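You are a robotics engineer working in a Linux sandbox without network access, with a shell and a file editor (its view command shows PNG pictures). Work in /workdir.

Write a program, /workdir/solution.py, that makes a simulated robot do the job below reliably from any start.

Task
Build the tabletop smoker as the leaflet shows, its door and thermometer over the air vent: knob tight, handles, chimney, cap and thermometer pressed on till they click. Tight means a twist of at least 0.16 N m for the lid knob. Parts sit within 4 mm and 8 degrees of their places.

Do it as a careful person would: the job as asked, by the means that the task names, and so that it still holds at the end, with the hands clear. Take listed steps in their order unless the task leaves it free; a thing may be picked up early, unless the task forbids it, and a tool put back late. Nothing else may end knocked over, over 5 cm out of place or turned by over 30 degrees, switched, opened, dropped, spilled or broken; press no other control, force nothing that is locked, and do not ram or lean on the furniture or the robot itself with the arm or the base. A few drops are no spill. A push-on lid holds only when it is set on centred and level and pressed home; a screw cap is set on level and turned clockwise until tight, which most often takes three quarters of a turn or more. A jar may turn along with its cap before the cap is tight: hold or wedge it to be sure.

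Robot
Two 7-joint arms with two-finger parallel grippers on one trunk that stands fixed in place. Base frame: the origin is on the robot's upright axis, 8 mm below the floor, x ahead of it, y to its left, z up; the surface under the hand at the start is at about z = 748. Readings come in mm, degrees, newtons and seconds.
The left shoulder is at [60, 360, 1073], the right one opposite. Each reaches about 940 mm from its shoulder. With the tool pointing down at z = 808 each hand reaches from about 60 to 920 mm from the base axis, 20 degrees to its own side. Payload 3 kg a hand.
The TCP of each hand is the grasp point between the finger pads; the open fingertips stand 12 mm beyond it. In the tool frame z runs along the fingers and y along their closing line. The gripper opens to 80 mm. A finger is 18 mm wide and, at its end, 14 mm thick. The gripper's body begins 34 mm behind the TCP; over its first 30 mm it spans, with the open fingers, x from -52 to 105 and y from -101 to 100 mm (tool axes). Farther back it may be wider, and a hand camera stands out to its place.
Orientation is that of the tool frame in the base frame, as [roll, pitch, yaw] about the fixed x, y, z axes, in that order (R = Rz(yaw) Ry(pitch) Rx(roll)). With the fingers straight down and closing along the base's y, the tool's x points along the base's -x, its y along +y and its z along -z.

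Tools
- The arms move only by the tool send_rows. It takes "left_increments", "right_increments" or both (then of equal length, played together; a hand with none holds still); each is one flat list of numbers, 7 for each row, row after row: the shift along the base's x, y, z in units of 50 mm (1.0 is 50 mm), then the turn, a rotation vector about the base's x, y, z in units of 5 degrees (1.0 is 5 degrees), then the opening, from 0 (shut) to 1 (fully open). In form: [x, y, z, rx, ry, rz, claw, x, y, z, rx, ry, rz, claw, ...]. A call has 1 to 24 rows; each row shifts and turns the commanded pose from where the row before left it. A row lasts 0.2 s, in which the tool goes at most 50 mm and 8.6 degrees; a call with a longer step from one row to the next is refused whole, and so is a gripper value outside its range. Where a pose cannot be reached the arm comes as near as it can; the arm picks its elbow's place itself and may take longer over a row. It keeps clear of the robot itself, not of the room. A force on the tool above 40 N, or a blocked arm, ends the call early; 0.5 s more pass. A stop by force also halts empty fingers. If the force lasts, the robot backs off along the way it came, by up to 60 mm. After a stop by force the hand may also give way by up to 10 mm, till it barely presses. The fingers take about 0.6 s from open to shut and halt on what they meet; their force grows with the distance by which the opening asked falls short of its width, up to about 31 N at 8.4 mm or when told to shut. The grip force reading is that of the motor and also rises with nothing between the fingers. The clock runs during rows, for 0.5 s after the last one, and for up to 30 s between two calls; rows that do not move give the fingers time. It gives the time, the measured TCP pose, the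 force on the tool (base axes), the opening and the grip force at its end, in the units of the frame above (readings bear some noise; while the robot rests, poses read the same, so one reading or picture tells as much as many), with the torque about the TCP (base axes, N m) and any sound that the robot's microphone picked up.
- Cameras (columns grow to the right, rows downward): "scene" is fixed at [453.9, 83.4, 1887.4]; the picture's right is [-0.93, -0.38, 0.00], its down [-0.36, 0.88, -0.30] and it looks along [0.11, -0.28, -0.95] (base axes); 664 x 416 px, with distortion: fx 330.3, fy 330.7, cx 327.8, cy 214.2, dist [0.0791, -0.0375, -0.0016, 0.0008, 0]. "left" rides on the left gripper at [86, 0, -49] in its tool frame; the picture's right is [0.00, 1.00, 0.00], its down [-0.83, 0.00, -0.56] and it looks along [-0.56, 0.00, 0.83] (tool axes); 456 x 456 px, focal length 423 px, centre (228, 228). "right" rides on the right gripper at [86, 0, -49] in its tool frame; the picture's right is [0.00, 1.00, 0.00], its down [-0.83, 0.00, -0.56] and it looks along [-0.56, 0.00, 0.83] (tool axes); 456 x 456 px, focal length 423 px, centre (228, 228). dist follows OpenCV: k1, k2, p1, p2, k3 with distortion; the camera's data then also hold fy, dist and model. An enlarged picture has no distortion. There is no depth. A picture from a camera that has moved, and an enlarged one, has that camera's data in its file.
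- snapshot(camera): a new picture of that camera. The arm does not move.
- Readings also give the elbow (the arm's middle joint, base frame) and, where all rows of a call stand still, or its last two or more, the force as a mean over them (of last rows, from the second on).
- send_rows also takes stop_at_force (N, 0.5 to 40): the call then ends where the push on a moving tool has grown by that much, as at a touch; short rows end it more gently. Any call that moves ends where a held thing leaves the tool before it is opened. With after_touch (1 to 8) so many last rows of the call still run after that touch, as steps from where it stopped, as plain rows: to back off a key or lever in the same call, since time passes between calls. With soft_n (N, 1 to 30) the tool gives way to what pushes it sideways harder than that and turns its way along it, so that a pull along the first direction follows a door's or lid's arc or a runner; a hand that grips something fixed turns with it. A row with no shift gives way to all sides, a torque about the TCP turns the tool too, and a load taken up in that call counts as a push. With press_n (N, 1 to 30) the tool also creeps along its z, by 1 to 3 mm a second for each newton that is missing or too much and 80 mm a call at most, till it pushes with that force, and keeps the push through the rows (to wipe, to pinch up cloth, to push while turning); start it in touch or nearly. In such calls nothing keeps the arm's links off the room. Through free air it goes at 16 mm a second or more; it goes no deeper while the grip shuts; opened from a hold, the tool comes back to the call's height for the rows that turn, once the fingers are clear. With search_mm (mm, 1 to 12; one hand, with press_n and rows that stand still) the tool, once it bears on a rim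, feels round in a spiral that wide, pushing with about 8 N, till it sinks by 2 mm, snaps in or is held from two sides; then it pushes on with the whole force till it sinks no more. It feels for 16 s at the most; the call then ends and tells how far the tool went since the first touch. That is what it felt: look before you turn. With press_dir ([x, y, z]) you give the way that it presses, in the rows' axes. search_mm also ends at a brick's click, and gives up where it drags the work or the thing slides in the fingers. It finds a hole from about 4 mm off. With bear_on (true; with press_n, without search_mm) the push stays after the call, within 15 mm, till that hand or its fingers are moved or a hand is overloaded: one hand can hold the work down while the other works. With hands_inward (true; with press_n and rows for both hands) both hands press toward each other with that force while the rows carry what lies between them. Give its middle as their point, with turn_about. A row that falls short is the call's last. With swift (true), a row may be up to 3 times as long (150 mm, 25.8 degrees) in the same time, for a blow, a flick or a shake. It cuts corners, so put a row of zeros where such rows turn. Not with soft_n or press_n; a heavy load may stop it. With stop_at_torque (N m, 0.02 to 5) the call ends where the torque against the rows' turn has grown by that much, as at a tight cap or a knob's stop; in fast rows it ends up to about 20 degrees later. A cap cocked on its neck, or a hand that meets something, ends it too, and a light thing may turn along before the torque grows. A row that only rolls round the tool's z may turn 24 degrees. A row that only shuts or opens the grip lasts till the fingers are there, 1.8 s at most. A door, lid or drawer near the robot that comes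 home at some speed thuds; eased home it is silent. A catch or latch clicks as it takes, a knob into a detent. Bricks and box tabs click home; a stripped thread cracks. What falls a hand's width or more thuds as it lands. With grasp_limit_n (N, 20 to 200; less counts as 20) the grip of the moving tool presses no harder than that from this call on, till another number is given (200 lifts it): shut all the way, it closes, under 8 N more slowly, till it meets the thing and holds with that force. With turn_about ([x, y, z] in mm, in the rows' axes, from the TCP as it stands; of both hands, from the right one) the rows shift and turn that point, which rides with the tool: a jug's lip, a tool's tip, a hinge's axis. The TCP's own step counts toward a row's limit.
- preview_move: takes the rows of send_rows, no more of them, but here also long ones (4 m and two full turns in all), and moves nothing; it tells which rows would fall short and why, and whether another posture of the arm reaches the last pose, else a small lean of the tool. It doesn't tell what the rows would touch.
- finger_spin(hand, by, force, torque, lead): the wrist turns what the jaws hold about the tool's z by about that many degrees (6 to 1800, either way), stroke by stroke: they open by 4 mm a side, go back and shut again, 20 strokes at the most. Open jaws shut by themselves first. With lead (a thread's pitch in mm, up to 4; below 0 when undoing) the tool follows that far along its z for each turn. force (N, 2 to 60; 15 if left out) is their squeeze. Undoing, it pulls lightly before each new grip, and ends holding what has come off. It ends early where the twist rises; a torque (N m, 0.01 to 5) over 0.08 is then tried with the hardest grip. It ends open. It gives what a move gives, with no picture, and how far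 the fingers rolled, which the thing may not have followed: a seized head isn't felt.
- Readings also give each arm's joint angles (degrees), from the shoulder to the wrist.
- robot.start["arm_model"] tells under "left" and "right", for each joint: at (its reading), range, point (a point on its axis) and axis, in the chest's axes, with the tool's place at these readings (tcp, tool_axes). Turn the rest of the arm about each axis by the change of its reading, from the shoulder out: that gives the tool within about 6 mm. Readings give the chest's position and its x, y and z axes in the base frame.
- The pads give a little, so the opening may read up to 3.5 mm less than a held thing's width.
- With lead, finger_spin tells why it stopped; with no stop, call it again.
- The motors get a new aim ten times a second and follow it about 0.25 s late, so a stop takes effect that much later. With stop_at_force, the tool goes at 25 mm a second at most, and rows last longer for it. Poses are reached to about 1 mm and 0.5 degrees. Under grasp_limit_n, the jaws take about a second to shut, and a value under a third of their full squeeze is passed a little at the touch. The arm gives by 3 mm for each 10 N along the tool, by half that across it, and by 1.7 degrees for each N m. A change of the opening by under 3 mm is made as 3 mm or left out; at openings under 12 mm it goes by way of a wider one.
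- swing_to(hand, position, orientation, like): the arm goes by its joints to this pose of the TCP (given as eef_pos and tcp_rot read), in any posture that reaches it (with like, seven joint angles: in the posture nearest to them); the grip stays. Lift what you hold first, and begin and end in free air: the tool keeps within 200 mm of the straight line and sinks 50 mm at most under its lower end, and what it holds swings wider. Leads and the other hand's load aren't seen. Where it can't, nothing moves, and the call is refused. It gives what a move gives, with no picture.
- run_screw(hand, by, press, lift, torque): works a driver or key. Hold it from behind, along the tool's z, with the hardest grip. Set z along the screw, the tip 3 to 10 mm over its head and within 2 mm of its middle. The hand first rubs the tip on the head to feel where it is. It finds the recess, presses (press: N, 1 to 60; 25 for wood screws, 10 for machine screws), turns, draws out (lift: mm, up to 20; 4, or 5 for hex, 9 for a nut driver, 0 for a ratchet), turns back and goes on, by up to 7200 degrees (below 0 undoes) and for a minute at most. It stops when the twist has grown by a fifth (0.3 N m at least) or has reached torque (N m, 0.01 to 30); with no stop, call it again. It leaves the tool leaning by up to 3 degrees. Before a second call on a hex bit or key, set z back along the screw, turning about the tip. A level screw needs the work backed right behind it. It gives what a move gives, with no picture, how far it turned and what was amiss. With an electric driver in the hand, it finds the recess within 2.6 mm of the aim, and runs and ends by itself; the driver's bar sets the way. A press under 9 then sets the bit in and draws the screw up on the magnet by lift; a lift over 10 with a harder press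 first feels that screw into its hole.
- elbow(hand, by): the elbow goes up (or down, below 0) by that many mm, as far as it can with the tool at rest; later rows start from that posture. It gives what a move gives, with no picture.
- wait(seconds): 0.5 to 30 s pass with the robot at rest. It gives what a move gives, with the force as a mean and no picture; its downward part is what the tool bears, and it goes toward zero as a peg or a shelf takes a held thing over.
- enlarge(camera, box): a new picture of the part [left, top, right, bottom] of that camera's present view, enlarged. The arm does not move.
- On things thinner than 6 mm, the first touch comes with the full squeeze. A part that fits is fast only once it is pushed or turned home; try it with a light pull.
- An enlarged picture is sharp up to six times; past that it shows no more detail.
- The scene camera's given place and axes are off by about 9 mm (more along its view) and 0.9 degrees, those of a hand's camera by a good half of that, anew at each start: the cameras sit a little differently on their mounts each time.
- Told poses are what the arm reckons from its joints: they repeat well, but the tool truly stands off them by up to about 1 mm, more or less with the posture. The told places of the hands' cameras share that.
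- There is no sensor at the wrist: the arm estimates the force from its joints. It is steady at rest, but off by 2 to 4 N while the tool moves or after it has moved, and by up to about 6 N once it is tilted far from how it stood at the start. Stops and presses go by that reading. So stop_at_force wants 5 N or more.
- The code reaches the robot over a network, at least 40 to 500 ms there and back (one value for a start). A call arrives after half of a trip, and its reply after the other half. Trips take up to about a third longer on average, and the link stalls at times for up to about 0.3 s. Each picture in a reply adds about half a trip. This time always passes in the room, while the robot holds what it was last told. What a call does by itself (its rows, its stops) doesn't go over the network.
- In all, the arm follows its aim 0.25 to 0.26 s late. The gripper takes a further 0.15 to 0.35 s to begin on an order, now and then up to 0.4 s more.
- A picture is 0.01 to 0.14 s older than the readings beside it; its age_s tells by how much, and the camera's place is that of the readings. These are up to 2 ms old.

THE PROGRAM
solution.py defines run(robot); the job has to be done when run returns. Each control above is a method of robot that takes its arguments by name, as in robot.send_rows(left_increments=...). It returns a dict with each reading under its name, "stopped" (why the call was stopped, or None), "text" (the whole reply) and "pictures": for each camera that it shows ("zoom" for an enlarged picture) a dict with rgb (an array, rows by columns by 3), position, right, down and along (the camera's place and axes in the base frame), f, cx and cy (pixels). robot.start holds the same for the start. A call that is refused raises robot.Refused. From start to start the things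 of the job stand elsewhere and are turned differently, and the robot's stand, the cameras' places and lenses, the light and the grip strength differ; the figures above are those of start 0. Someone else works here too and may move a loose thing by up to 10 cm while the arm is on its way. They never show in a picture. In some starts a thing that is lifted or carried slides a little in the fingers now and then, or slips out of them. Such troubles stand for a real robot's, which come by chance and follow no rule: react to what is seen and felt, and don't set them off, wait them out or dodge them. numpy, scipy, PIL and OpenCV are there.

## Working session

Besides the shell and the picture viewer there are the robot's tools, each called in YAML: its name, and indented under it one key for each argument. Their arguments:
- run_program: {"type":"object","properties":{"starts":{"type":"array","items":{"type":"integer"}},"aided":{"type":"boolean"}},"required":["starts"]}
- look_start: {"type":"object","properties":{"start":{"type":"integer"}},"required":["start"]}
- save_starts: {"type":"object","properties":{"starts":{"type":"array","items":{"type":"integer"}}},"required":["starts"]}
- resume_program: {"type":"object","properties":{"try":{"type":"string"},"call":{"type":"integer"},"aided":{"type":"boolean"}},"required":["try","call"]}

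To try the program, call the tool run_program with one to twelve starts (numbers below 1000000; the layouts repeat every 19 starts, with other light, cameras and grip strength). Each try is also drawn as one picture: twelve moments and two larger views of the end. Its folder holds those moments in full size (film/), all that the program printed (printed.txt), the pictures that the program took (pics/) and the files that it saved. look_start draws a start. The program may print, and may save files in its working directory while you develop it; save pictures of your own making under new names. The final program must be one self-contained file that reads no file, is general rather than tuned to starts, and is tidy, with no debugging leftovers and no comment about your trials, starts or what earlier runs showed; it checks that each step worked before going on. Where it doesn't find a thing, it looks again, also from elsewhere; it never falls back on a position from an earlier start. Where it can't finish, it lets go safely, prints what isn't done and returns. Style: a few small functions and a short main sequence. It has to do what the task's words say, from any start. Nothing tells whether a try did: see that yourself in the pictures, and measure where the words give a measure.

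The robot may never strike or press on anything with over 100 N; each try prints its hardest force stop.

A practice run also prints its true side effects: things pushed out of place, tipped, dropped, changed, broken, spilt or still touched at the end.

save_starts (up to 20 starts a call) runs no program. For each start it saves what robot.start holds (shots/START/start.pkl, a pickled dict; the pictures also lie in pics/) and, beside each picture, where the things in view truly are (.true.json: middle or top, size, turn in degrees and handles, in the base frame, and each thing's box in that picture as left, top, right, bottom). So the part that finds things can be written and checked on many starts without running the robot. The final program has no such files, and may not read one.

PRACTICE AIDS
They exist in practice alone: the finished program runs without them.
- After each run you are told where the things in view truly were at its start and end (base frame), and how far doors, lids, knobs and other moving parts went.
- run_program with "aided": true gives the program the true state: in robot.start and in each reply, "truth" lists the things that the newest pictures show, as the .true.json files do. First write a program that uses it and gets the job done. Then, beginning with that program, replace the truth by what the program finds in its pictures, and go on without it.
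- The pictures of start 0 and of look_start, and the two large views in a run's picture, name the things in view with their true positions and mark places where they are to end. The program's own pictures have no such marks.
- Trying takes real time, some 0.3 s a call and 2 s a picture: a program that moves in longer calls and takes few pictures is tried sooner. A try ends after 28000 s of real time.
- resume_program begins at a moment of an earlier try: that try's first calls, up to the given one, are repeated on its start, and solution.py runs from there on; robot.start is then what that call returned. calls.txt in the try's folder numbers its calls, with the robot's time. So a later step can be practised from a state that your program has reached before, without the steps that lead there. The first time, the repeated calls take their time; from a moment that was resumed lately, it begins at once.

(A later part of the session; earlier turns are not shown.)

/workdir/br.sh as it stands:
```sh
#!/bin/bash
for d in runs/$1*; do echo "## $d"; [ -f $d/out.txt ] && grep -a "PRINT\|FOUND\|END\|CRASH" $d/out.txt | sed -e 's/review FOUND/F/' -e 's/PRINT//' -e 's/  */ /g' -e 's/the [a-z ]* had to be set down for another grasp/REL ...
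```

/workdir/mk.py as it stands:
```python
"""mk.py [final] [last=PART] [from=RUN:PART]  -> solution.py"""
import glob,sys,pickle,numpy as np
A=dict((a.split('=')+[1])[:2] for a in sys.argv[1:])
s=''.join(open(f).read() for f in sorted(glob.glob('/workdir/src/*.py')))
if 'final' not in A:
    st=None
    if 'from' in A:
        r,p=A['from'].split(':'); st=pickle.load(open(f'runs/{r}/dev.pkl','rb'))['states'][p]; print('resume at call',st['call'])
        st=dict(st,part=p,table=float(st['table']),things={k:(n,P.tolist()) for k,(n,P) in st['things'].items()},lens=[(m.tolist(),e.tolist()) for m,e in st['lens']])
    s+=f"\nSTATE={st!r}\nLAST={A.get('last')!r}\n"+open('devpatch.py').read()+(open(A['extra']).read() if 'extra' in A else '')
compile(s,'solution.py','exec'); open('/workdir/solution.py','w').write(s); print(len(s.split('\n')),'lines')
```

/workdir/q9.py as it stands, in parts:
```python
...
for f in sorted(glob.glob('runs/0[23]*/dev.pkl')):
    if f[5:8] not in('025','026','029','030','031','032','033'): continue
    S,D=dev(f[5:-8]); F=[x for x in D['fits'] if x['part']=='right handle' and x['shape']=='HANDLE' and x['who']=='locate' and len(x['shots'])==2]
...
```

run_program:
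  starts: [211,210,39,116,132,33]

```text
start 211: the program ran to its end; ended at 677 s after 352 calls; force stops 0; side effects: none; picture: runs/038_start211/film.png
truly, at the start (base frame, mm): fire bowl middle [739.0, 35.0, 796.0], turned -62.0 degrees; charcoal basket middle [519.0, 130.0, 768.0], turned -83.0 degrees; hickory chunk middle [487.0, -3.0, 765.0], turned -160.0 degrees; smoker barrel middle [679.0, 260.0, 813.0], turned -78.0 degrees; fire door middle [577.0, -250.0, 791.0], turned -78.0 degrees; water pan middle [661.0, -397.0, 779.0], turned -77.0 degrees; cooking grate middle [497.0, 354.0, 760.0], turned -68.0 degrees; smoker lid middle [792.0, -196.0, 782.0], turned -53.0 degrees; side handle middle [898.0, -354.0, 769.0], turned -106.0 degrees; side handle middle [885.0, -402.0, 769.0], turned -106.0 degrees; lid knob middle [949.0, -452.0, 764.0], turned 66.0 degrees; chimney middle [551.0, -120.0, 787.0], turned -78.0 degrees; chimney cap middle [563.0, -176.0, 771.0], turned -78.0 degrees; lid thermometer middle [539.0, -61.0, 783.0], turned -78.0 degrees; parts stand middle [560.0, -164.0, 770.0], turned -78.0 degrees; hopper middle [434.0, 550.0, 784.0], turned -78.0 degrees
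truly, at the end (base frame, mm): fire bowl middle [739.0, 35.0, 796.0], turned -62.0 degrees; charcoal basket middle [737.0, 34.0, 808.0], turned -69.0 degrees; hickory chunk middle [737.0, 35.0, 808.0], turned -154.0 degrees; smoker barrel middle [732.0, 31.0, 901.0], turned -61.0 degrees; fire door middle [652.0, -12.0, 893.0], turned -61.0 degrees; water pan middle [661.0, -397.0, 779.0], turned -77.0 degrees; cooking grate middle [497.0, 354.0, 760.0], turned -68.0 degrees; smoker lid middle [792.0, -196.0, 782.0], turned -53.0 degrees; side handle middle [683.0, 133.0, 943.0], turned -61.0 degrees; side handle middle [791.0, -65.0, 943.0], turned -61.0 degrees; lid knob middle [949.0, -452.0, 764.0], turned 66.0 degrees; chimney middle [551.0, -120.0, 787.0], turned -78.0 degrees; chimney cap middle [563.0, -176.0, 771.0], turned -78.0 degrees; lid thermometer middle [539.0, -61.0, 783.0], turned -78.0 degrees; hopper middle [434.0, 550.0, 784.0], turned -78.0 degrees; cone screen middle [555.0, 681.0, 797.0], turned 75.0 degrees

start 210: the program ran to its end; ended at 806 s after 359 calls; force stops 0; side effects: none; picture: runs/038_start210/film.png
truly, at the start (base frame, mm): fire bowl middle [725.0, 56.0, 783.0], turned -79.0 degrees; charcoal basket middle [524.0, 192.0, 754.0], turned -79.0 degrees; hickory chunk middle [523.0, 85.0, 751.0], turned -79.0 degrees; smoker barrel middle [689.0, 309.0, 799.0], turned -79.0 degrees; fire door middle [574.0, -198.0, 777.0], turned -79.0 degrees; water pan middle [648.0, -340.0, 765.0], turned -79.0 degrees; cooking grate middle [534.0, 417.0, 746.0], turned -55.0 degrees; smoker lid middle [783.0, -162.0, 768.0], turned -79.0 degrees; side handle middle [896.0, -315.0, 755.0], turned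 -104.0 degrees; side handle middle [884.0, -364.0, 755.0], turned -104.0 degrees; lid knob middle [831.0, -423.0, 750.0], turned 33.0 degrees; chimney middle [552.0, -68.0, 773.0], turned -79.0 degrees; chimney cap middle [562.0, -124.0, 757.0], turned -79.0 degrees; lid thermometer middle [541.0, -8.0, 769.0], turned -79.0 degrees; parts stand middle [560.0, -112.0, 756.0], turned -79.0 degrees; hopper middle [452.0, 605.0, 770.0], turned -79.0 degrees
truly, at the end (base frame, mm): fire bowl middle [725.0, 56.0, 783.0], turned -79.0 degrees; charcoal basket middle [722.0, 56.0, 794.0], turned -99.0 degrees; hickory chunk middle [721.0, 57.0, 794.0], turned -83.0 degrees; smoker barrel middle [717.0, 55.0, 887.0], turned -79.0 degrees; fire door middle [628.0, 39.0, 879.0], turned -80.0 degrees; water pan middle [648.0, -340.0, 765.0], turned -79.0 degrees; cooking grate middle [534.0, 417.0, 746.0], turned -55.0 degrees; smoker lid middle [783.0, -162.0, 768.0], turned -79.0 degrees; side handle middle [701.0, 167.0, 930.0], turned -80.0 degrees; side handle middle [743.0, -55.0, 930.0], turned -79.0 degrees; lid knob middle [831.0, -423.0, 750.0], turned 33.0 degrees; chimney middle [552.0, -68.0, 773.0], turned -79.0 degrees; chimney cap middle [562.0, -124.0, 757.0], turned -79.0 degrees; lid thermometer middle [541.0, -8.0, 769.0], turned -79.0 degrees; hopper middle [452.0, 605.0, 770.0], turned -79.0 degrees

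start 39: the program ran to its end; ended at 716 s after 361 calls; force stops 0; side effects: none; picture: runs/038_start39/film.png
truly, at the start (base frame, mm): fire bowl middle [725.0, 56.0, 796.0], turned -79.0 degrees; charcoal basket middle [524.0, 192.0, 767.0], turned -79.0 degrees; hickory chunk middle [523.0, 85.0, 764.0], turned -79.0 degrees; smoker barrel middle [689.0, 309.0, 812.0], turned -79.0 degrees; fire door middle [574.0, -198.0, 790.0], turned -79.0 degrees; water pan middle [648.0, -340.0, 778.0], turned -79.0 degrees; cooking grate middle [534.0, 417.0, 759.0], turned -55.0 degrees; smoker lid middle [783.0, -162.0, 781.0], turned -79.0 degrees; side handle middle [896.0, -315.0, 769.0], turned -104.0 degrees; side handle middle [884.0, -364.0, 769.0], turned -104.0 degrees; lid knob middle [831.0, -423.0, 763.0], turned 33.0 degrees; chimney middle [552.0, -68.0, 786.0], turned -79.0 degrees; chimney cap middle [562.0, -124.0, 770.0], turned -79.0 degrees; lid thermometer middle [541.0, -8.0, 782.0], turned -79.0 degrees; parts stand middle [560.0, -112.0, 769.0], turned -79.0 degrees; skin spout middle [598.0, 615.0, 796.0], turned 89.0 degrees
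truly, at the end (base frame, mm): fire bowl middle [725.0, 56.0, 796.0], turned -79.0 degrees; charcoal basket middle [721.0, 57.0, 807.0], turned -83.0 degrees; hickory chunk middle [721.0, 57.0, 807.0], turned -89.0 degrees; smoker barrel middle [716.0, 55.0, 900.0], turned -79.0 degrees; fire door middle [626.0, 38.0, 892.0], turned -79.0 degrees; water pan middle [648.0, -340.0, 778.0], turned -79.0 degrees; cooking grate middle [534.0, 417.0, 759.0], turned -55.0 degrees; smoker lid middle [783.0, -162.0, 781.0], turned -79.0 degrees; side handle middle [701.0, 167.0, 943.0], turned -79.0 degrees; side handle middle [742.0, -55.0, 943.0], turned -79.0 degrees; lid knob middle [831.0, -423.0, 763.0], turned 33.0 degrees; chimney middle [552.0, -68.0, 786.0], turned -79.0 degrees; chimney cap middle [562.0, -124.0, 770.0], turned -79.0 degrees; lid thermometer middle [541.0, -8.0, 782.0], turned -79.0 degrees; hopper middle [452.0, 605.0, 783.0], turned -79.0 degrees

start 116: the program ran to its end; ended at 613 s after 349 calls; force stops 0; side effects: none; picture: runs/038_start116/film.png
truly, at the start (base frame, mm): fire bowl middle [739.0, 35.0, 798.0], turned -62.0 degrees; charcoal basket middle [519.0, 130.0, 770.0], turned -83.0 degrees; hickory chunk middle [487.0, -3.0, 767.0], turned -160.0 degrees; smoker barrel middle [679.0, 260.0, 815.0], turned -78.0 degrees; fire door middle [577.0, -250.0, 793.0], turned -78.0 degrees; water pan middle [661.0, -397.0, 781.0], turned -77.0 degrees; cooking grate middle [497.0, 354.0, 762.0], turned -68.0 degrees; smoker lid middle [792.0, -196.0, 784.0], turned -53.0 degrees; side handle middle [898.0, -354.0, 771.0], turned -106.0 degrees; side handle middle [885.0, -402.0, 771.0], turned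 -106.0 degrees; lid knob middle [949.0, -452.0, 766.0], turned 66.0 degrees; chimney middle [551.0, -120.0, 789.0], turned -78.0 degrees; chimney cap middle [563.0, -176.0, 773.0], turned -78.0 degrees; lid thermometer middle [539.0, -61.0, 785.0], turned -78.0 degrees; parts stand middle [560.0, -164.0, 772.0], turned -78.0 degrees; skin spout middle [580.0, 563.0, 799.0], turned 90.0 degrees
truly, at the end (base frame, mm): fire bowl middle [739.0, 35.0, 798.0], turned -62.0 degrees; charcoal basket middle [737.0, 34.0, 810.0], turned -72.0 degrees; hickory chunk middle [737.0, 33.0, 810.0], turned -134.0 degrees; smoker barrel middle [731.0, 32.0, 903.0], turned -61.0 degrees; fire door middle [652.0, -12.0, 895.0], turned -61.0 degrees; water pan middle [661.0, -397.0, 781.0], turned -77.0 degrees; cooking grate middle [497.0, 354.0, 762.0], turned -68.0 degrees; smoker lid middle [792.0, -196.0, 784.0], turned -53.0 degrees; side handle middle [680.0, 133.0, 945.0], turned -61.0 degrees; side handle middle [791.0, -64.0, 945.0], turned -60.0 degrees; lid knob middle [949.0, -452.0, 766.0], turned 66.0 degrees; chimney middle [551.0, -120.0, 789.0], turned -78.0 degrees; chimney cap middle [563.0, -176.0, 773.0], turned -78.0 degrees; lid thermometer middle [539.0, -61.0, 785.0], turned -78.0 degrees; hopper middle [434.0, 550.0, 786.0], turned -78.0 degrees; cone screen middle [555.0, 681.0, 799.0], turned 75.0 degrees

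start 132: the program ran to its end; ended at 1056 s after 549 calls; force stops 0; side effects: none; picture: runs/038_start132/film.png
truly, at the start (base frame, mm): fire bowl middle [741.0, 10.0, 792.0], turned -76.0 degrees; charcoal basket middle [556.0, 118.0, 763.0], turned -57.0 degrees; hickory chunk middle [538.0, 26.0, 760.0], turned -76.0 degrees; smoker barrel middle [782.0, 305.0, 808.0], turned -63.0 degrees; fire door middle [606.0, -253.0, 786.0], turned -76.0 degrees; water pan middle [706.0, -467.0, 774.0], turned 97.0 degrees; cooking grate middle [504.0, 348.0, 755.0], turned -66.0 degrees; smoker lid middle [803.0, -218.0, 777.0], turned -64.0 degrees; side handle middle [923.0, -372.0, 765.0], turned -94.0 degrees; side handle middle [920.0, -422.0, 765.0], turned -94.0 degrees; lid knob middle [859.0, -314.0, 759.0], turned -84.0 degrees; chimney middle [575.0, -124.0, 782.0], turned -76.0 degrees; chimney cap middle [589.0, -179.0, 766.0], turned -76.0 degrees; lid thermometer middle [561.0, -65.0, 778.0], turned -76.0 degrees; parts stand middle [586.0, -168.0, 765.0], turned -76.0 degrees
truly, at the end (base frame, mm): fire bowl middle [741.0, 10.0, 792.0], turned -76.0 degrees; charcoal basket middle [738.0, 9.0, 803.0], turned -90.0 degrees; hickory chunk middle [738.0, 10.0, 803.0], turned -89.0 degrees; smoker barrel middle [734.0, 8.0, 896.0], turned -75.0 degrees; fire door middle [646.0, -15.0, 888.0], turned -75.0 degrees; water pan middle [706.0, -467.0, 774.0], turned 97.0 degrees; cooking grate middle [504.0, 348.0, 755.0], turned -66.0 degrees; smoker lid middle [803.0, -218.0, 777.0], turned -64.0 degrees; side handle middle [710.0, 119.0, 939.0], turned -76.0 degrees; side handle middle [768.0, -100.0, 939.0], turned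 -73.0 degrees; lid knob middle [859.0, -314.0, 759.0], turned -84.0 degrees; chimney middle [575.0, -124.0, 782.0], turned -76.0 degrees; chimney cap middle [589.0, -179.0, 766.0], turned -76.0 degrees; lid thermometer middle [561.0, -65.0, 778.0], turned -76.0 degrees; hopper middle [435.0, 542.0, 779.0], turned -76.0 degrees; cone screen middle [550.0, 677.0, 793.0], turned 77.0 degrees

start 33: the program ran to its end; ended at 741 s after 366 calls; force stops 0; side effects: none; picture: runs/038_start33/film.png
truly, at the start (base frame, mm): fire bowl middle [682.0, -287.0, 791.0], turned -118.0 degrees; charcoal basket middle [688.0, -65.0, 762.0], turned -129.0 degrees; hickory chunk middle [553.0, -140.0, 759.0], turned -91.0 degrees; smoker barrel middle [899.0, -136.0, 807.0], turned -94.0 degrees; fire door middle [406.0, -392.0, 785.0], turned -118.0 degrees; water pan middle [381.0, -555.0, 773.0], turned -104.0 degrees; cooking grate middle [732.0, 122.0, 754.0], turned -108.0 degrees; smoker lid middle [589.0, -493.0, 776.0], turned -113.0 degrees; side handle middle [580.0, -693.0, 764.0], turned -117.0 degrees; side handle middle [557.0, -738.0, 764.0], turned -117.0 degrees; lid knob middle [466.0, -701.0, 758.0], turned 28.0 degrees; chimney middle [470.0, -276.0, 781.0], turned -118.0 degrees; chimney cap middle [443.0, -326.0, 765.0], turned -118.0 degrees; lid thermometer middle [498.0, -223.0, 777.0], turned -118.0 degrees; parts stand middle [448.0, -316.0, 764.0], turned -118.0 degrees; handle rest middle [569.0, -716.0, 751.0], turned -117.0 degrees
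truly, at the end (base frame, mm): fire bowl middle [682.0, -287.0, 791.0], turned -118.0 degrees; charcoal basket middle [680.0, -287.0, 802.0], turned -146.0 degrees; hickory chunk middle [680.0, -287.0, 802.0], turned -120.0 degrees; smoker barrel middle [674.0, -281.0, 895.0], turned -118.0 degrees; fire door middle [594.0, -238.0, 887.0], turned -118.0 degrees; water pan middle [381.0, -555.0, 773.0], turned -104.0 degrees; cooking grate middle [732.0, 122.0, 754.0], turned -108.0 degrees; smoker lid middle [589.0, -493.0, 776.0], turned -113.0 degrees; side handle middle [732.0, -184.0, 938.0], turned -117.0 degrees; side handle middle [627.0, -384.0, 938.0], turned -118.0 degrees; lid knob middle [466.0, -701.0, 758.0], turned 28.0 degrees; chimney middle [470.0, -276.0, 781.0], turned -118.0 degrees; chimney cap middle [443.0, -326.0, 765.0], turned -118.0 degrees; lid thermometer middle [498.0, -223.0, 777.0], turned -118.0 degrees
```

```bash
cd /workdir && export OMP_NUM_THREADS=1 OPENBLAS_NUM_THREADS=1 && bash br.sh 038 | head -c 2000; grep -H "thud" runs/038*/out.txt | grep EVENT | cut -c1-220 | head -c 1200; sed -i "s/not in('025','026','029','030','031','032','033')/not in sys.argv[1:]/" q9.py; python3 q9.py 038; grep -H "HOLD .* handle\|IN .* handle" runs/038*/out.txt | cut -c6-140 | head -c 3500
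```

```text
## runs/038_start116
605 The smoker is built.;613 END real 1224 cpu 214 rss 417;
## runs/038_start132
163 basket: the basket is not where it was expected;287 F basket [621 167 763] tilt 0;507 barrel: SLIP;625 F barrel [782 304 808] tilt 0;1049 The smoker is built.;1056 END real 1659 cpu 284 rss 433;
## runs/038_start210
798 The smoker is built.;806 END real 1369 cpu 214 rss 430;
## runs/038_start211
670 The smoker is built.;677 END real 1286 cpu 211 rss 419;
## runs/038_start33
736 The smoker is built.;741 END real 1306 cpu 196 rss 420;
## runs/038_start39
708 The smoker is built.;716 END real 1308 cpu 210 rss 418;
038:116 [ -0.3 -25.6   0.1   0.    0.2] None
038:39 [ -1.  -25.5   0.1   0.   -0.1] None
038:132 [  0.  -24.8   0.    0.1   1.2] None
038:211 [ -0.1 -25.2   0.    0.1   0.7] None
038:33 [ -0.7 -26.2   0.   -0.1   0.1] None
038:210 [ -0.  -25.3  -0.1   0.   -0.2] None
038_start116/out.txt:486|272   line_up HOLD left handle [ 0.  -1.6 -0.2 -1.6  0.  -0.5]
038_start116/out.txt:496|279   insert IN left handle [ 0.5  0.8  1.9  0.2 -0.3  0.1]
038_start116/out.txt:573|328   line_up HOLD right handle [ 1.2 -0.8  0.3 -1.1 -0.  -0.3]
038_start116/out.txt:585|337   insert IN right handle [ 0.8  0.3  2.3  0.  -0.3  0.2]
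038_start132/out.txt:887|462   line_up HOLD left handle [-1.3 -1.2 -1.  -2.2  1.8  0.3]
038_start132/out.txt:899|471   insert IN left handle [ 0.4  0.7  1.7  0.4 -0.1  0.2]
038_start132/out.txt:1006|524   line_up HOLD right handle [ 0.2 -0.1  0.8  0.5  0.5 -0.6]
038_start132/out.txt:1018|532   insert IN right handle [-0.1  0.1  2.3 -0.1 -0.   0.1]
038_start210/out.txt:619|278   line_up HOLD left handle [ 0.3  0.   2.2  0.4  0.  -0.2]
038_start210/out.txt:634|286   insert IN left handle [ 0.6  0.3  2.2  0.4 -0.7 -0.1]
038_start210/out.txt:748|334   line_up HOLD right handle [ 0.4 -0.3  0.6  0.1  1.1 -1.1]
038_start210/out.txt:762|342   insert IN right handle [ 0.6  0.3  1.8 -0.1 -0.   0. ]
038_start211/out.txt:540|279   line_up HOLD left handle [ 1.4 -1.1  0.3 -1.7  0.  -0.3]
038_start211/out.txt:550|284   insert IN left handle [ 0.9 -0.3  1.8 -0.1 -0.4 -0.1]
038_start211/out.txt:630|329   line_up HOLD right handle [ 0.6 -0.4  0.3 -0.6  0.1 -0.4]
038_start211/out.txt:643|338   insert IN right handle [ 0.1 -0.1  2.1 -0.1  0.1  0.2]
038_start33/out.txt:576|284   line_up HOLD left handle [-0.3  0.7  0.5  1.   0.  -0.4]
038_start33/out.txt:588|291   insert IN left handle [-0.2  0.3  2.3  0.3  0.2  0. ]
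038_start33/out.txt:688|341   line_up HOLD right handle [ 1.2 -0.6 -1.2 -0.5 -0.3 -0. ]
038_start33/out.txt:701|349   insert IN right handle [-0.   0.3  1.4 -0.1  0.2  0. ]
038_start39/out.txt:555|287   line_up HOLD left handle [ 0.4  0.5 -0.4  1.  -0.3  0.3]
038_start39/out.txt:566|295   insert IN left handle [ 0.3 -0.   1.7  0.3 -0.5  0. ]
038_start39/out.txt:671|341   line_up HOLD right handle [ 1.2 -0.9 -2.3 -0.2  1.5 -1.5]
038_start39/out.txt:680|347   insert IN right handle [ 0.2  0.   1.5  0.1 -0.5  0. ]
```

```bash
cd /workdir && python3 mk.py final && rm -rf src_039 && cp -r src src_039 && cp solution.py final_039.py && md5sum solution.py && awk 'length>120' solution.py | wc -l && grep -n -i "truth\|open(\|pickle\|debug\|practice" solution.py | head; (python3 -m pyflakes solution.py 2>&1 | head -5)
```

```text
1635 lines
70ef9890782f202263246a6264e0a6a2  solution.py
0
python3.13: No module named pyflakes
```

run_program:
  starts: [214,215,216,217,218,219,220]

```text
start 214: the program ran to its end; ended at 1879 s after 1000 calls; force stops 0; side effects: none; picture: runs/039_start214/film.png
truly, at the start (base frame, mm): fire bowl middle [725.0, 119.0, 785.0], turned -67.0 degrees; charcoal basket middle [499.0, 231.0, 756.0], turned -75.0 degrees; hickory chunk middle [494.0, 46.0, 753.0], turned 154.0 degrees; smoker barrel middle [656.0, 360.0, 801.0], turned -75.0 degrees; fire door middle [597.0, -183.0, 779.0], turned -78.0 degrees; water pan middle [714.0, -393.0, 767.0], turned 87.0 degrees; cooking grate middle [469.0, 446.0, 748.0], turned -65.0 degrees; smoker lid middle [783.0, -102.0, 770.0], turned -75.0 degrees; side handle middle [912.0, -258.0, 758.0], turned -81.0 degrees; side handle middle [920.0, -308.0, 758.0],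 turned -81.0 degrees; lid knob middle [767.0, -230.0, 752.0], turned -50.0 degrees; chimney middle [571.0, -53.0, 775.0], turned -78.0 degrees; chimney cap middle [583.0, -109.0, 759.0], turned -78.0 degrees; lid thermometer middle [559.0, 6.0, 771.0], turned -78.0 degrees; parts stand middle [580.0, -97.0, 758.0], turned -78.0 degrees
truly, at the end (base frame, mm): fire bowl middle [726.0, 119.0, 785.0], turned -67.0 degrees; smoker barrel middle [718.0, 115.0, 889.0], turned -66.0 degrees; fire door middle [635.0, 78.0, 881.0], turned -66.0 degrees; smoker lid middle [722.0, 118.0, 982.0], turned -66.0 degrees; side handle middle [677.0, 221.0, 932.0], turned -66.0 degrees; side handle middle [770.0, 15.0, 932.0], turned -66.0 degrees; lid knob middle [722.0, 118.0, 1020.0], turned -57.0 degrees; chimney middle [764.0, 136.0, 1033.0], turned -66.0 degrees; chimney cap middle [763.0, 136.0, 1068.0], turned -35.0 degrees; lid thermometer middle [680.0, 99.0, 1001.0], turned -113.0 degrees; skin spout middle [542.0, 659.0, 785.0], turned 93.0 degrees
barrel: the barrel is not where it was expected
lid: the right hand was stopped: stopped in row 4 (right hand): the held thing left the tool; the commanded pose is now the measured one
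The smoker is built.

start 215: the program ran to its end; ended at 2108 s after 987 calls; force stops 0; side effects: none; picture: runs/039_start215/film.png
truly, at the start (base frame, mm): fire bowl middle [726.0, -34.0, 788.0], turned -62.0 degrees; charcoal basket middle [578.0, 114.0, 759.0], turned -51.0 degrees; hickory chunk middle [509.0, 10.0, 756.0], turned -63.0 degrees; smoker barrel middle [823.0, 218.0, 804.0], turned -66.0 degrees; fire door middle [642.0, -291.0, 782.0], turned -66.0 degrees; water pan middle [743.0, -522.0, 770.0], turned 50.0 degrees; cooking grate middle [512.0, 315.0, 751.0], turned -68.0 degrees; smoker lid middle [798.0, -253.0, 773.0], turned -72.0 degrees; side handle middle [925.0, -408.0, 761.0], turned -91.0 degrees; side handle middle [925.0, -458.0, 761.0], turned -91.0 degrees; lid knob middle [729.0, -346.0, 755.0], turned -46.0 degrees; chimney middle [590.0, -169.0, 778.0], turned -66.0 degrees; chimney cap middle [613.0, -221.0, 762.0], turned -66.0 degrees; lid thermometer middle [567.0, -113.0, 774.0], turned -66.0 degrees; parts stand middle [608.0, -210.0, 761.0], turned -66.0 degrees
truly, at the end (base frame, mm): fire bowl middle [727.0, -34.0, 788.0], turned -62.0 degrees; smoker barrel middle [720.0, -40.0, 892.0], turned -61.0 degrees; fire door middle [640.0, -85.0, 885.0], turned -61.0 degrees; smoker lid middle [725.0, -36.0, 985.0], turned -61.0 degrees; side handle middle [669.0, 61.0, 935.0], turned -62.0 degrees; side handle middle [780.0, -136.0, 935.0], turned -60.0 degrees; lid knob middle [725.0, -36.0, 1024.0], turned -11.0 degrees; chimney middle [765.0, -15.0, 1037.0], turned -91.0 degrees; chimney cap middle [765.0, -15.0, 1071.0], turned -89.0 degrees; lid thermometer middle [685.0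, -58.0, 1005.0], turned -31.0 degrees; hopper middle [449.0, 511.0, 775.0], turned -78.0 degrees
grate: the left hand was stopped: stopped in row 4 (left hand): the held thing left the tool; the commanded pose is now the measured one
The smoker is built.

start 216: the program ran to its end; ended at 1859 s after 838 calls; force stops 0; side effects: none; picture: runs/039_start216/film.png
truly, at the start (base frame, mm): fire bowl middle [747.0, -75.0, 795.0], turned -79.0 degrees; charcoal basket middle [551.0, 7.0, 766.0], turned -53.0 degrees; hickory chunk middle [518.0, -89.0, 763.0], turned -139.0 degrees; smoker barrel middle [847.0, 209.0, 811.0], turned -54.0 degrees; fire door middle [598.0, -331.0, 789.0], turned -79.0 degrees; water pan middle [778.0, -607.0, 777.0], turned -48.0 degrees; cooking grate middle [529.0, 274.0, 758.0], turned -69.0 degrees; smoker lid middle [812.0, -300.0, 780.0], turned -67.0 degrees; side handle middle [910.0, -408.0, 768.0], turned -69.0 degrees; side handle middle [927.0, -455.0, 768.0], turned -69.0 degrees; lid knob middle [675.0, -409.0, 762.0], turned 37.0 degrees; chimney middle [575.0, -200.0, 785.0], turned -79.0 degrees; chimney cap middle [586.0, -256.0, 769.0], turned -79.0 degrees; lid thermometer middle [564.0, -141.0, 781.0], turned -79.0 degrees; parts stand middle [583.0, -245.0, 768.0], turned -79.0 degrees; hopper middle [470.0, 472.0, 782.0], turned -79.0 degrees
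truly, at the end (base frame, mm): fire bowl middle [748.0, -75.0, 795.0], turned -79.0 degrees; charcoal basket middle [744.0, -75.0, 806.0], turned -58.0 degrees; hickory chunk middle [745.0, -75.0, 806.0], turned -158.0 degrees; smoker barrel middle [738.0, -75.0, 899.0], turned -79.0 degrees; fire door middle [649.0, -94.0, 891.0], turned -79.0 degrees; smoker lid middle [742.0, -74.0, 992.0], turned -78.0 degrees; side handle middle [722.0, 36.0, 942.0], turned -80.0 degrees; side handle middle [766.0, -185.0, 942.0], turned -78.0 degrees; lid knob middle [742.0, -74.0, 1030.0], turned 63.0 degrees; chimney middle [786.0, -64.0, 1043.0], turned -94.0 degrees; chimney cap middle [786.0, -64.0, 1078.0], turned -108.0 degrees; lid thermometer middle [697.0, -83.0, 1011.0], turned -47.0 degrees; hopper middle [470.0, 472.0, 782.0], turned -79.0 degrees; pulp bowl middle [433.0, 638.0, 770.0], turned -79.0 degrees
The smoker is built.

start 217: the program ran to its end; ended at 1853 s after 925 calls; force stops 0; side effects: none; picture: runs/039_start217/film.png
truly, at the start (base frame, mm): fire bowl middle [684.0, 246.0, 783.0], turned -66.0 degrees; charcoal basket middle [483.0, 334.0, 754.0], turned -88.0 degrees; hickory chunk middle [461.0, 192.0, 751.0], turned -142.0 degrees; smoker barrel middle [759.0, 481.0, 799.0], turned -71.0 degrees; fire door middle [569.0, -57.0, 777.0], turned -81.0 degrees; water pan middle [723.0, -280.0, 765.0], turned -127.0 degrees; cooking grate middle [409.0, 548.0, 746.0], turned -58.0 degrees; smoker lid middle [758.0, 25.0, 768.0], turned -61.0 degrees; side handle middle [914.0, -107.0, 756.0], turned -94.0 degrees; side handle middle [911.0, -157.0, 756.0], turned -94.0 degrees; lid knob middle [669.0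, -118.0, 750.0], turned -119.0 degrees; chimney middle [550.0, 74.0, 773.0], turned -81.0 degrees; chimney cap middle [559.0, 18.0, 757.0], turned -81.0 degrees; lid thermometer middle [542.0, 134.0, 769.0], turned -81.0 degrees; parts stand middle [557.0, 30.0, 756.0], turned -81.0 degrees
truly, at the end (base frame, mm): fire bowl middle [685.0, 245.0, 783.0], turned -66.0 degrees; smoker barrel middle [676.0, 240.0, 887.0], turned -66.0 degrees; fire door middle [593.0, 202.0, 879.0], turned -66.0 degrees; smoker lid middle [679.0, 242.0, 980.0], turned -66.0 degrees; side handle middle [635.0, 346.0, 930.0], turned -66.0 degrees; side handle middle [727.0, 139.0, 930.0], turned -65.0 degrees; lid knob middle [679.0, 242.0, 1019.0], turned -74.0 degrees; chimney middle [721.0, 260.0, 1031.0], turned -64.0 degrees; chimney cap middle [721.0, 260.0, 1066.0], turned -84.0 degrees; lid thermometer middle [637.0, 223.0, 999.0], turned -144.0 degrees
pan: the pan had to be set down for another grasp
The smoker is built.

start 218: the program ran to its end; ended at 2668 s after 1301 calls; force stops 0; side effects: none; picture: runs/039_start218/film.png
truly, at the start (base frame, mm): fire bowl middle [699.0, 137.0, 782.0], turned -73.0 degrees; charcoal basket middle [501.0, 248.0, 753.0], turned -79.0 degrees; hickory chunk middle [501.0, 79.0, 750.0], turned 54.0 degrees; smoker barrel middle [807.0, 378.0, 798.0], turned -69.0 degrees; fire door middle [651.0, -146.0, 776.0], turned -54.0 degrees; water pan middle [736.0, -378.0, 764.0], turned 138.0 degrees; cooking grate middle [443.0, 461.0, 745.0], turned -63.0 degrees; smoker lid middle [782.0, -73.0, 767.0], turned -73.0 degrees; side handle middle [876.0, -208.0, 754.0], turned -73.0 degrees; side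 handle middle [890.0, -256.0, 754.0], turned -73.0 degrees; lid knob middle [816.0, -292.0, 749.0], turned 144.0 degrees; chimney middle [575.0, -37.0, 772.0], turned -54.0 degrees; chimney cap middle [608.0, -84.0, 756.0], turned -54.0 degrees; lid thermometer middle [541.0, 12.0, 768.0], turned -54.0 degrees; parts stand middle [601.0, -74.0, 755.0], turned -54.0 degrees; handle rest middle [883.0, -232.0, 742.0], turned -73.0 degrees
truly, at the end (base frame, mm): fire bowl middle [700.0, 137.0, 782.0], turned -73.0 degrees; smoker barrel middle [691.0, 132.0, 886.0], turned -73.0 degrees; fire door middle [605.0, 106.0, 878.0], turned -73.0 degrees; smoker lid middle [696.0, 134.0, 979.0], turned -72.0 degrees; side handle middle [663.0, 242.0, 929.0], turned -72.0 degrees; side handle middle [730.0, 26.0, 929.0], turned -72.0 degrees; lid knob middle [696.0, 134.0, 1017.0], turned 177.0 degrees; chimney middle [738.0, 148.0, 1030.0], turned -42.0 degrees; chimney cap middle [715.0, 4.0, 751.0], turned -52.0 degrees; lid thermometer middle [541.0, 12.0, 768.0], turned -54.0 degrees; hopper middle [363.0, 650.0, 769.0], turned -73.0 degrees; skin spout middle [507.0, 677.0, 782.0], turned 96.0 degrees
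cap: the left hand was stopped: stopped in row 21 (left hand): the held thing left the tool; the commanded pose is now the measured one
cap: no hand can take the cap where it is
cap: no hand can take the cap where it is
cap: no hand can take the cap where it is
cap: no hand can take the cap where it is
cap: no hand can take the cap where it is
cap: no hand can take the cap where it is
cap: no hand can take the cap where it is
cap: no hand can take the cap where it is
Stopped: the cap could not be fitted. Not done: cap, thermometer.

start 219: the program ran to its end; ended at 1641 s after 838 calls; force stops 0; side effects: none; picture: runs/039_start219/film.png
truly, at the start (base frame, mm): fire bowl middle [740.0, 60.0, 782.0], turned -80.0 degrees; charcoal basket middle [598.0, 215.0, 753.0], turned -51.0 degrees; hickory chunk middle [495.0, 119.0, 750.0], turned -12.0 degrees; smoker barrel middle [846.0, 302.0, 798.0], turned -60.0 degrees; fire door middle [595.0, -224.0, 776.0], turned -80.0 degrees; water pan middle [681.0, -417.0, 764.0], turned -116.0 degrees; cooking grate middle [543.0, 410.0, 745.0], turned -72.0 degrees; smoker lid middle [794.0, -159.0, 767.0], turned -80.0 degrees; side handle middle [916.0, -298.0, 754.0], turned -102.0 degrees; side handle middle [906.0, -347.0, 754.0], turned -102.0 degrees; lid knob middle [737.0, -262.0, 749.0], turned -84.0 degrees; chimney middle [573.0, -93.0, 772.0], turned -80.0 degrees; chimney cap middle [583.0, -149.0, 756.0], turned -80.0 degrees; lid thermometer middle [563.0, -34.0, 768.0], turned -80.0 degrees; parts stand middle [581.0, -137.0, 755.0], turned -80.0 degrees; handle rest middle [911.0, -323.0, 742.0], turned -102.0 degrees
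truly, at the end (base frame, mm): fire bowl middle [740.0, 60.0, 782.0], turned -81.0 degrees; smoker barrel middle [731.0, 59.0, 886.0], turned -80.0 degrees; fire door middle [642.0, 44.0, 878.0], turned -80.0 degrees; smoker lid middle [735.0, 59.0, 979.0], turned -81.0 degrees; side handle middle [718.0, 172.0, 929.0], turned -81.0 degrees; side handle middle [756.0, -51.0, 929.0], turned -79.0 degrees; lid knob middle [735.0, 59.0, 1017.0], turned -90.0 degrees; chimney middle [780.0, 66.0, 1030.0], turned -81.0 degrees; chimney cap middle [780.0, 66.0, 1064.0], turned -23.0 degrees; lid thermometer middle [690.0, 52.0, 998.0], turned -81.0 degrees; hopper middle [477.0, 615.0, 769.0], turned -80.0 degrees
The smoker is built.

start 220: the program ran to its end; ended at 1819 s after 808 calls; force stops 0; side effects: smoker wood on the floor; picture: runs/039_start220/film.png
truly, at the start (base frame, mm): fire bowl middle [700.0, -161.0, 793.0], turned -115.0 degrees; charcoal basket middle [673.0, 61.0, 764.0], turned -105.0 degrees; hickory chunk middle [552.0, 78.0, 761.0], turned 171.0 degrees; smoker barrel middle [888.0, 29.0, 809.0], turned -104.0 degrees; fire door middle [420.0, -295.0, 787.0], turned -115.0 degrees; water pan middle [384.0, -529.0, 775.0], turned -151.0 degrees; cooking grate middle [727.0, 251.0, 756.0], turned -105.0 degrees; smoker lid middle [613.0, -375.0, 778.0], turned -111.0 degrees; side handle middle [621.0, -558.0, 766.0], turned -99.0 degrees; side handle middle [614.0, -607.0, 766.0], turned -99.0 degrees; lid knob middle [326.0, -391.0, 760.0], turned 36.0 degrees; chimney middle [477.0, -176.0, 783.0], turned -115.0 degrees; chimney cap middle [453.0, -228.0, 767.0], turned -115.0 degrees; lid thermometer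 middle [504.0, -122.0, 779.0], turned -115.0 degrees; parts stand middle [458.0, -217.0, 766.0], turned -115.0 degrees
truly, at the end (base frame, mm): fire bowl middle [700.0, -161.0, 793.0], turned -115.0 degrees; charcoal basket middle [697.0, -160.0, 804.0], turned -147.0 degrees; smoker barrel middle [888.0, 29.0, 809.0], turned -104.0 degrees; fire door middle [420.0, -295.0, 787.0], turned -115.0 degrees; water pan middle [384.0, -529.0, 775.0], turned -151.0 degrees; cooking grate middle [727.0, 251.0, 756.0], turned -105.0 degrees; smoker lid middle [613.0, -375.0, 778.0], turned -111.0 degrees; side handle middle [621.0, -558.0, 766.0], turned -99.0 degrees; side handle middle [614.0, -607.0, 766.0], turned -99.0 degrees; lid knob middle [326.0, -391.0, 760.0], turned 36.0 degrees; chimney middle [477.0, -176.0, 783.0], turned -115.0 degrees; chimney cap middle [453.0, -228.0, 767.0], turned -115.0 degrees; lid thermometer middle [504.0, -122.0, 779.0], turned -115.0 degrees
basket: the right hand was stopped: stopped in row 5 (right hand): the held thing left the tool; the commanded pose is now the measured one
chunk: the chunk is not where it was expected
chunk: the chunk is not where it was expected
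chunk: the chunk is not where it was expected
chunk: the chunk is not where it was expected
chunk: the chunk is not where it was expected
chunk: the chunk is not where it was expected
chunk: the chunk is not where it was expected
chunk: the chunk is not where it was expected
chunk: the chunk is not where it was expected
Stopped: the chunk could not be fitted. Not done: chunk, barrel, door, left handle, right handle, pan, grate, lid, knob, chimney, cap, thermometer.
```

```bash
cd /workdir && ls runs/039_start220 runs/039_start220/film | head -40; ls runs/039_start220/pics | grep png | head -70 | tr '\n' ' '; sed -n 1,5p runs/039_start220/calls.txt | cut -c1-200
```

```text
runs/039_start220:
calls.txt
film
film.png
pics
printed.txt
solution.py

runs/039_start220/film:
00_0s.png
01_41s.png
02_89s.png
03_172s.png
04_245s.png
05_404s.png
06_585s.png
07_903s.png
08_1076s.png
09_1259s.png
10_1597s.png
11_1819s.png
000_left.png 000_right.png 000_scene.png 006_left.png 010_left.png 014_left.png 018_left.png 021_left.png 025_left.png 029_left.png 033_left.png 040_right.png 044_right.png 048_right.png 052_right.png 055_right.png 059_right.png 063_right.png 067_right.png 072_zoom.png 076_zoom.png 084_right.png 098_right.png 101_right.png 106_right.png 109_right.png 114_right.png 118_right.png 121_right.png 124_right.png 128_right.png 131_right.png 135_right.png 138_right.png 145_left.png 148_left.png 152_left.png 155_left.png 158_left.png 162_left.png 165_left.png 168_left.png 173_zoom.png 176_zoom.png 183_left.png 202_left.png 204_zoom.png 206_zoom.png 219_zoom.png 222_left.png 225_zoom.png 228_zoom.png 233_left.png 236_left.png 240_left.png 243_left.png 247_left.png 250_left.png 253_left.png 256_left.png 259_left.png 263_left.png 266_left.png 269_left.png 276_right.png 279_right.png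 282_right.png 285_right.png 288_right.png 292_right.png 1 4.2 s send_rows
2 9.7 s send_rows
3 11.2 s send_rows
4 12.3 s wait
5 12.5 s snapshot
```

View /workdir/runs/039_start220/film.png

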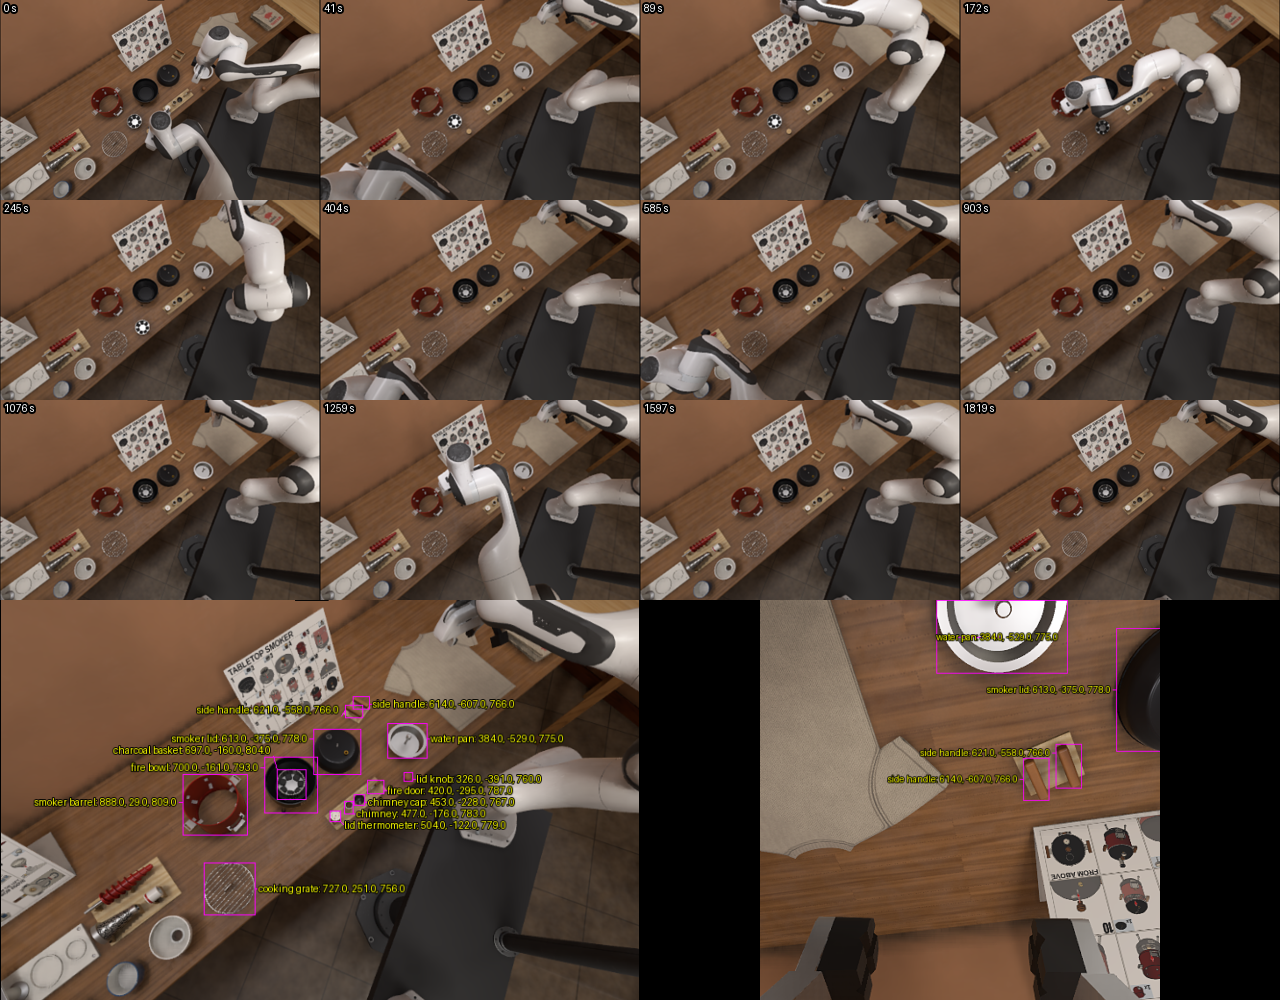

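```bash
cd /workdir && sed -n 80,99p runs/039_start220/calls.txt | tr '\n' ';'; echo; ls runs/039_start218/pics | grep png | sort -n | awk -F_ '$1>700 && $1<880' | tr '\n' ' '; echo; cat mont.py | head -c 700; sed -n 20,36p src/b_shapes.py; sed -n 45,90p src/b_shapes.py; cat x_inj.py | head -c 2500; cat q8.py | head -c 1500
```

```text
80 178.0 s wait;81 178.1 s snapshot;82 183.9 s send_rows;83 187.5 s send_rows;84 188.7 s wait;85 188.8 s snapshot;86 192.4 s send_rows;87 193.6 s wait;88 193.7 s snapshot;89 199.3 s send_rows;90 200.6 s send_rows;91 201.7 s wait;92 201.9 s snapshot;93 205.4 s send_rows;94 206.6 s wait;95 206.7 s snapshot;96 209.8 s send_rows;97 211.0 s wait;98 211.1 s snapshot;99 214.7 s send_rows;
732_left.png 735_zoom.png 748_zoom.png 751_zoom.png 755_zoom.png 762_left.png 780_left.png 782_zoom.png 784_zoom.png 803_zoom.png 807_zoom.png 814_left.png 829_left.png 834_left.png 837_left.png 840_left.png 844_left.png 847_left.png 850_left.png 853_left.png 856_left.png 859_left.png 862_left.png 865_left.png 870_right.png 873_right.png 876_right.png 879_right.png 
import sys,cv2,numpy as np
def mont(files,out,cols=2,scale=1.0):
    ims=[cv2.imread(f) if isinstance(f,str) else f for f in files]
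    ims=[cv2.resize(i,None,fx=scale,fy=scale,interpolation=cv2.INTER_AREA if scale<1 else cv2.INTER_CUBIC) for i in ims]
    h=max(i.shape[0] for i in ims);w=max(i.shape[1] for i in ims)
    rows=(len(ims)+cols-1)//cols
    M=np.zeros((rows*h,cols*w,3),np.uint8)
    for k,i in enumerate(ims):
        M[k//cols*h:k//cols*h+i.shape[0],k%cols*w:k%cols*w+i.shape[1]]=i
    cv2.imwrite(out,M)
if __name__=='__main__':
    mont(sys.argv[4:],sys.argv[1],int(sys.argv[2]),float(sys.argv[3]))
    Tube((55, 40), (55, 48), wall=3),
    *(Tube((4, 0), (4, 0.3), at=at @ frame(-91, 0, 81, pitch=-90)) for at in around(-10.8, -3.6, 3.6, 10.8)),
    *front_patch(91, 15.7, 68, 93),
    *(Tube((4, 8), (4, 50), at=at @ frame(92, pitch=-18)) for at in around(0, 120, 240)))
BASKET = Shape(
    Tube((49.3, 0), (50, 41.7), wall=3), Tube((47, 0), (47, 22), wall=26, drawn=False),
    Tube((47, 0), (47, 3), drawn=False))
CHUNK = Shape(Tube((18.3, 0), (18.3, 36)))
BARREL = Shape(
    Tube((90, 12), (90, 132), wall=3), Tube((85.5, 0), (85.5, 18), wall=3), *front_patch(86.6, 14.6, 33.5, 63.5),
    *(Box(x, sorted((side * y, side * 34.4)), (22.4, 70.3)) for side in (1, -1)
      for x, y in (((-102.6, -86), 31.2), ((-102.6, -100.6), 25))),
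    Box((-102.6, -86), 34.4, (22.4, 24)),
    *(Box(15.9, y, (94.5, 105.8), at=at) for at in around(0, 180) for y in ((89, 110.5), (115.6, 119))),
    *(Box((inner, 87), 6, (z - 3, z), at=at) for at in around(*range(30, 360, 60))
      for inner, z in ((78, 112), (68, 67))))
DOOR = Shape(Box(1.3, 29.8, (0, 50)), Box(3.9, 11.7, (50, 67.5)))
GROMMET = Tube((7.7, 56), (7.7, 68), wall=3, at=frame(-46))
LID = Shape(
    *lathe((85.5, 0), (85.5, 8), (91, 8), (91, 11), (90, 11), (86, 35), (68, 56), (3, 56), (3, 70)),
    Tube((10.5, 56), (10.5, 68), wall=2, at=frame(45)), Tube((9, 56), (9, 60), at=frame(45), drawn=False),
    GROMMET, Tube((6, 56), (6, 60), at=frame(-46), drawn=False))
KNOB = Shape(*lathe((8, 0), (8, 15.5), (11, 15.5), (15, 20), (15, 30.5), (11, 34)))
CHIMNEY = Shape(Tube((14, 0), (14, 60), wall=1.9))
CAP = Shape(*lathe((9, 0), (11, 10.5), (19, 10.5), (19, 19.5), (1, 28.5)))
THERMOMETER = Shape(*lathe((0.8, 0), (1.8, 3), (1.8, 41.9), (18, 41.9), (18, 52)))
STAND = Shape(
    Box(34.8, 124.6, (0, 10)), Box(15, (90, 120), (10, 46.5)), Tube((10, 10), (10, 22), at=frame(y=45)),
    *(Box(x, (-120, -56), (10, 24)) for x in ((-7, -2.3), (2.3, 7))))
REST = Shape(
    Box(40, 45, (0, 7)), *(Box(19.7, y, (7, 21), at=at) for y in ((18, 22.3), (27.7, 32)) for at in around(0, 180)))
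TABLE = Shape(Box((0, 1200), 1100, (-60, -0.5), drawn=False))


@functools.cache
def finger_shape(opening):
    """Both fingers in the tool's frame: pads, their carriers and the links to the gripper's body."""
    solids = []
    for at in (np.diag([1, side, 1, 1]) @ frame(y=opening / 2) for side in (1, -1)):
        solids += [Box((8.8, 9), y, (-6, 9.6), at=at) for y in ((0, 9.4), (9.4, 14.3))]
        solids += [Box(8.9, (0, 14.3), (-6, 12), at=at, drawn=False),
                   Box(8.9, (-6, 0), (-20, 0), at=at @ frame(0, 14.3, -6, roll=34), drawn=False),
                   Box(11, (12, 26), (-34, -23), at=at, drawn=False)]
    return Shape(*solids)


WRIST = Shape(
    Box(15, 102, (-50, -34)), Box(23, 102, (-100, -50)), Box((-52, -33), 16, (-82, -43)),
    Box(12, 12, (-36, 0), at=frame(86, 0, -49, pitch=-34)), Box((20, 85), 6, (-100, -60)), Tube((50, -260), (50, -100)),
    Box(75, 75, (-150, -115)))
FOREARM = Shape(Tube((70, -150), (70, 300), at=frame(pitch=-90)))
SWAYING_FOREARM = Shape(*(FOREARM.solids_at(frame(0, y, abs(y) / 3))[0] for y in (-75, 0, 75)))

_take, _install, _choose = take, install, choose_grasp
G["cap"] = 4200
class Skip(Exception): pass
def take(bench, part, grasp):
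    _take(bench, part, grasp); arm = grasp.arm
    if "todo" not in G:
        G["rng"] = rng = np.random.default_rng(int(bench.table * 1000))
        G["todo"] = ["door", str(rng.choice(["left handle", "right handle"]))] + ["cap"]
        log("PRINT will drop", G["todo"])
    if part.name in G["todo"]:
        G["todo"].remove(part.name); rng = G["rng"]; P = bench.things[part.name].pose
        side = frame(yaw=yaw_of(P) + 90 * ("handle" in part.name) + rng.choice([0, 180]) + rng.normal(0, 20))[:3, 0] * rng.uniform(5, 12)
        up = 25 if part.name in ("chimney", "thermometer") else 0
        arm.move(raised(arm.pose, up), frame(*side + [0, 0, up - 5]) @ arm.pose, pace=10)
        arm.jaws(grasp.grip.opening); raise Trouble("practice drop")
def choose_grasp(bench, part):
    try: return _choose(bench, part)
    except Trouble as t:
        G["none"] += 1
        if G["none"] > 1: raise Skip(t)
        raise
def install(bench, part):
    G["none"] = 0
    try:
        if part.host in G.setdefault("skipped", []): raise Skip("no host")
        _install(bench, part)
    except (Trouble, Skip) as t:
        log("PRINT SKIP", t); G["skipped"].append(part.name)
        if not part.tumbles: raise Trouble(t)
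        if part in CLICKING: bench.arms[0].sounds += "snap" * (CLICKING.index(part) + 1 - bench.clicks)
"""replay first review(s) of parts: q8.py RUN:part:k ..."""
from rv import *
from hf import plan
for a in sys.argv[1:]:
    run,name,k=a.split(':'); S,D=dev(run); R=[x for x in reviews(D) if D['shots'][x[0]]['tag'].startswith(name)][int(k)]
    b,p=bench_at(run,D,R[0]); shots=[S[i] for i in R]; b.carriers.pop(p.name,None); b.lost.add(p.name); b.first_shots=[S[i] for i in range(16)]; t=time.time()
    f=ranked((b.standing(p.name,shots) if p.name in LAYOUT else [])+b.fallen(p,shots)); t1=time.time()
    alt=next(((m,x) for m,x in f if norm(x.middle-f[0][1].middle)>6 or x.pose[:3,2]@f[0][1].pose[:3,2]<.95),f[-1])
    b.put(p.name,f[0][1].pose); print(a,f'{f[0][0]:.2f}',desc(f[0][1]),f'| {alt[0]:.2f}',desc(alt[1]),plan(b,p)[:70],f'{t1-t:.0f}+{time.time()-t1:.0f}s',flush=True)
```

```bash
cd /workdir && P=runs/039_start218/pics; python3 mont.py pics/a.png 3 1 $P/829_left.png $P/834_left.png $P/837_left.png $P/840_left.png runs/039_start220/pics/098_right.png runs/039_start220/pics/101_right.png
```

```text
(no output)
```

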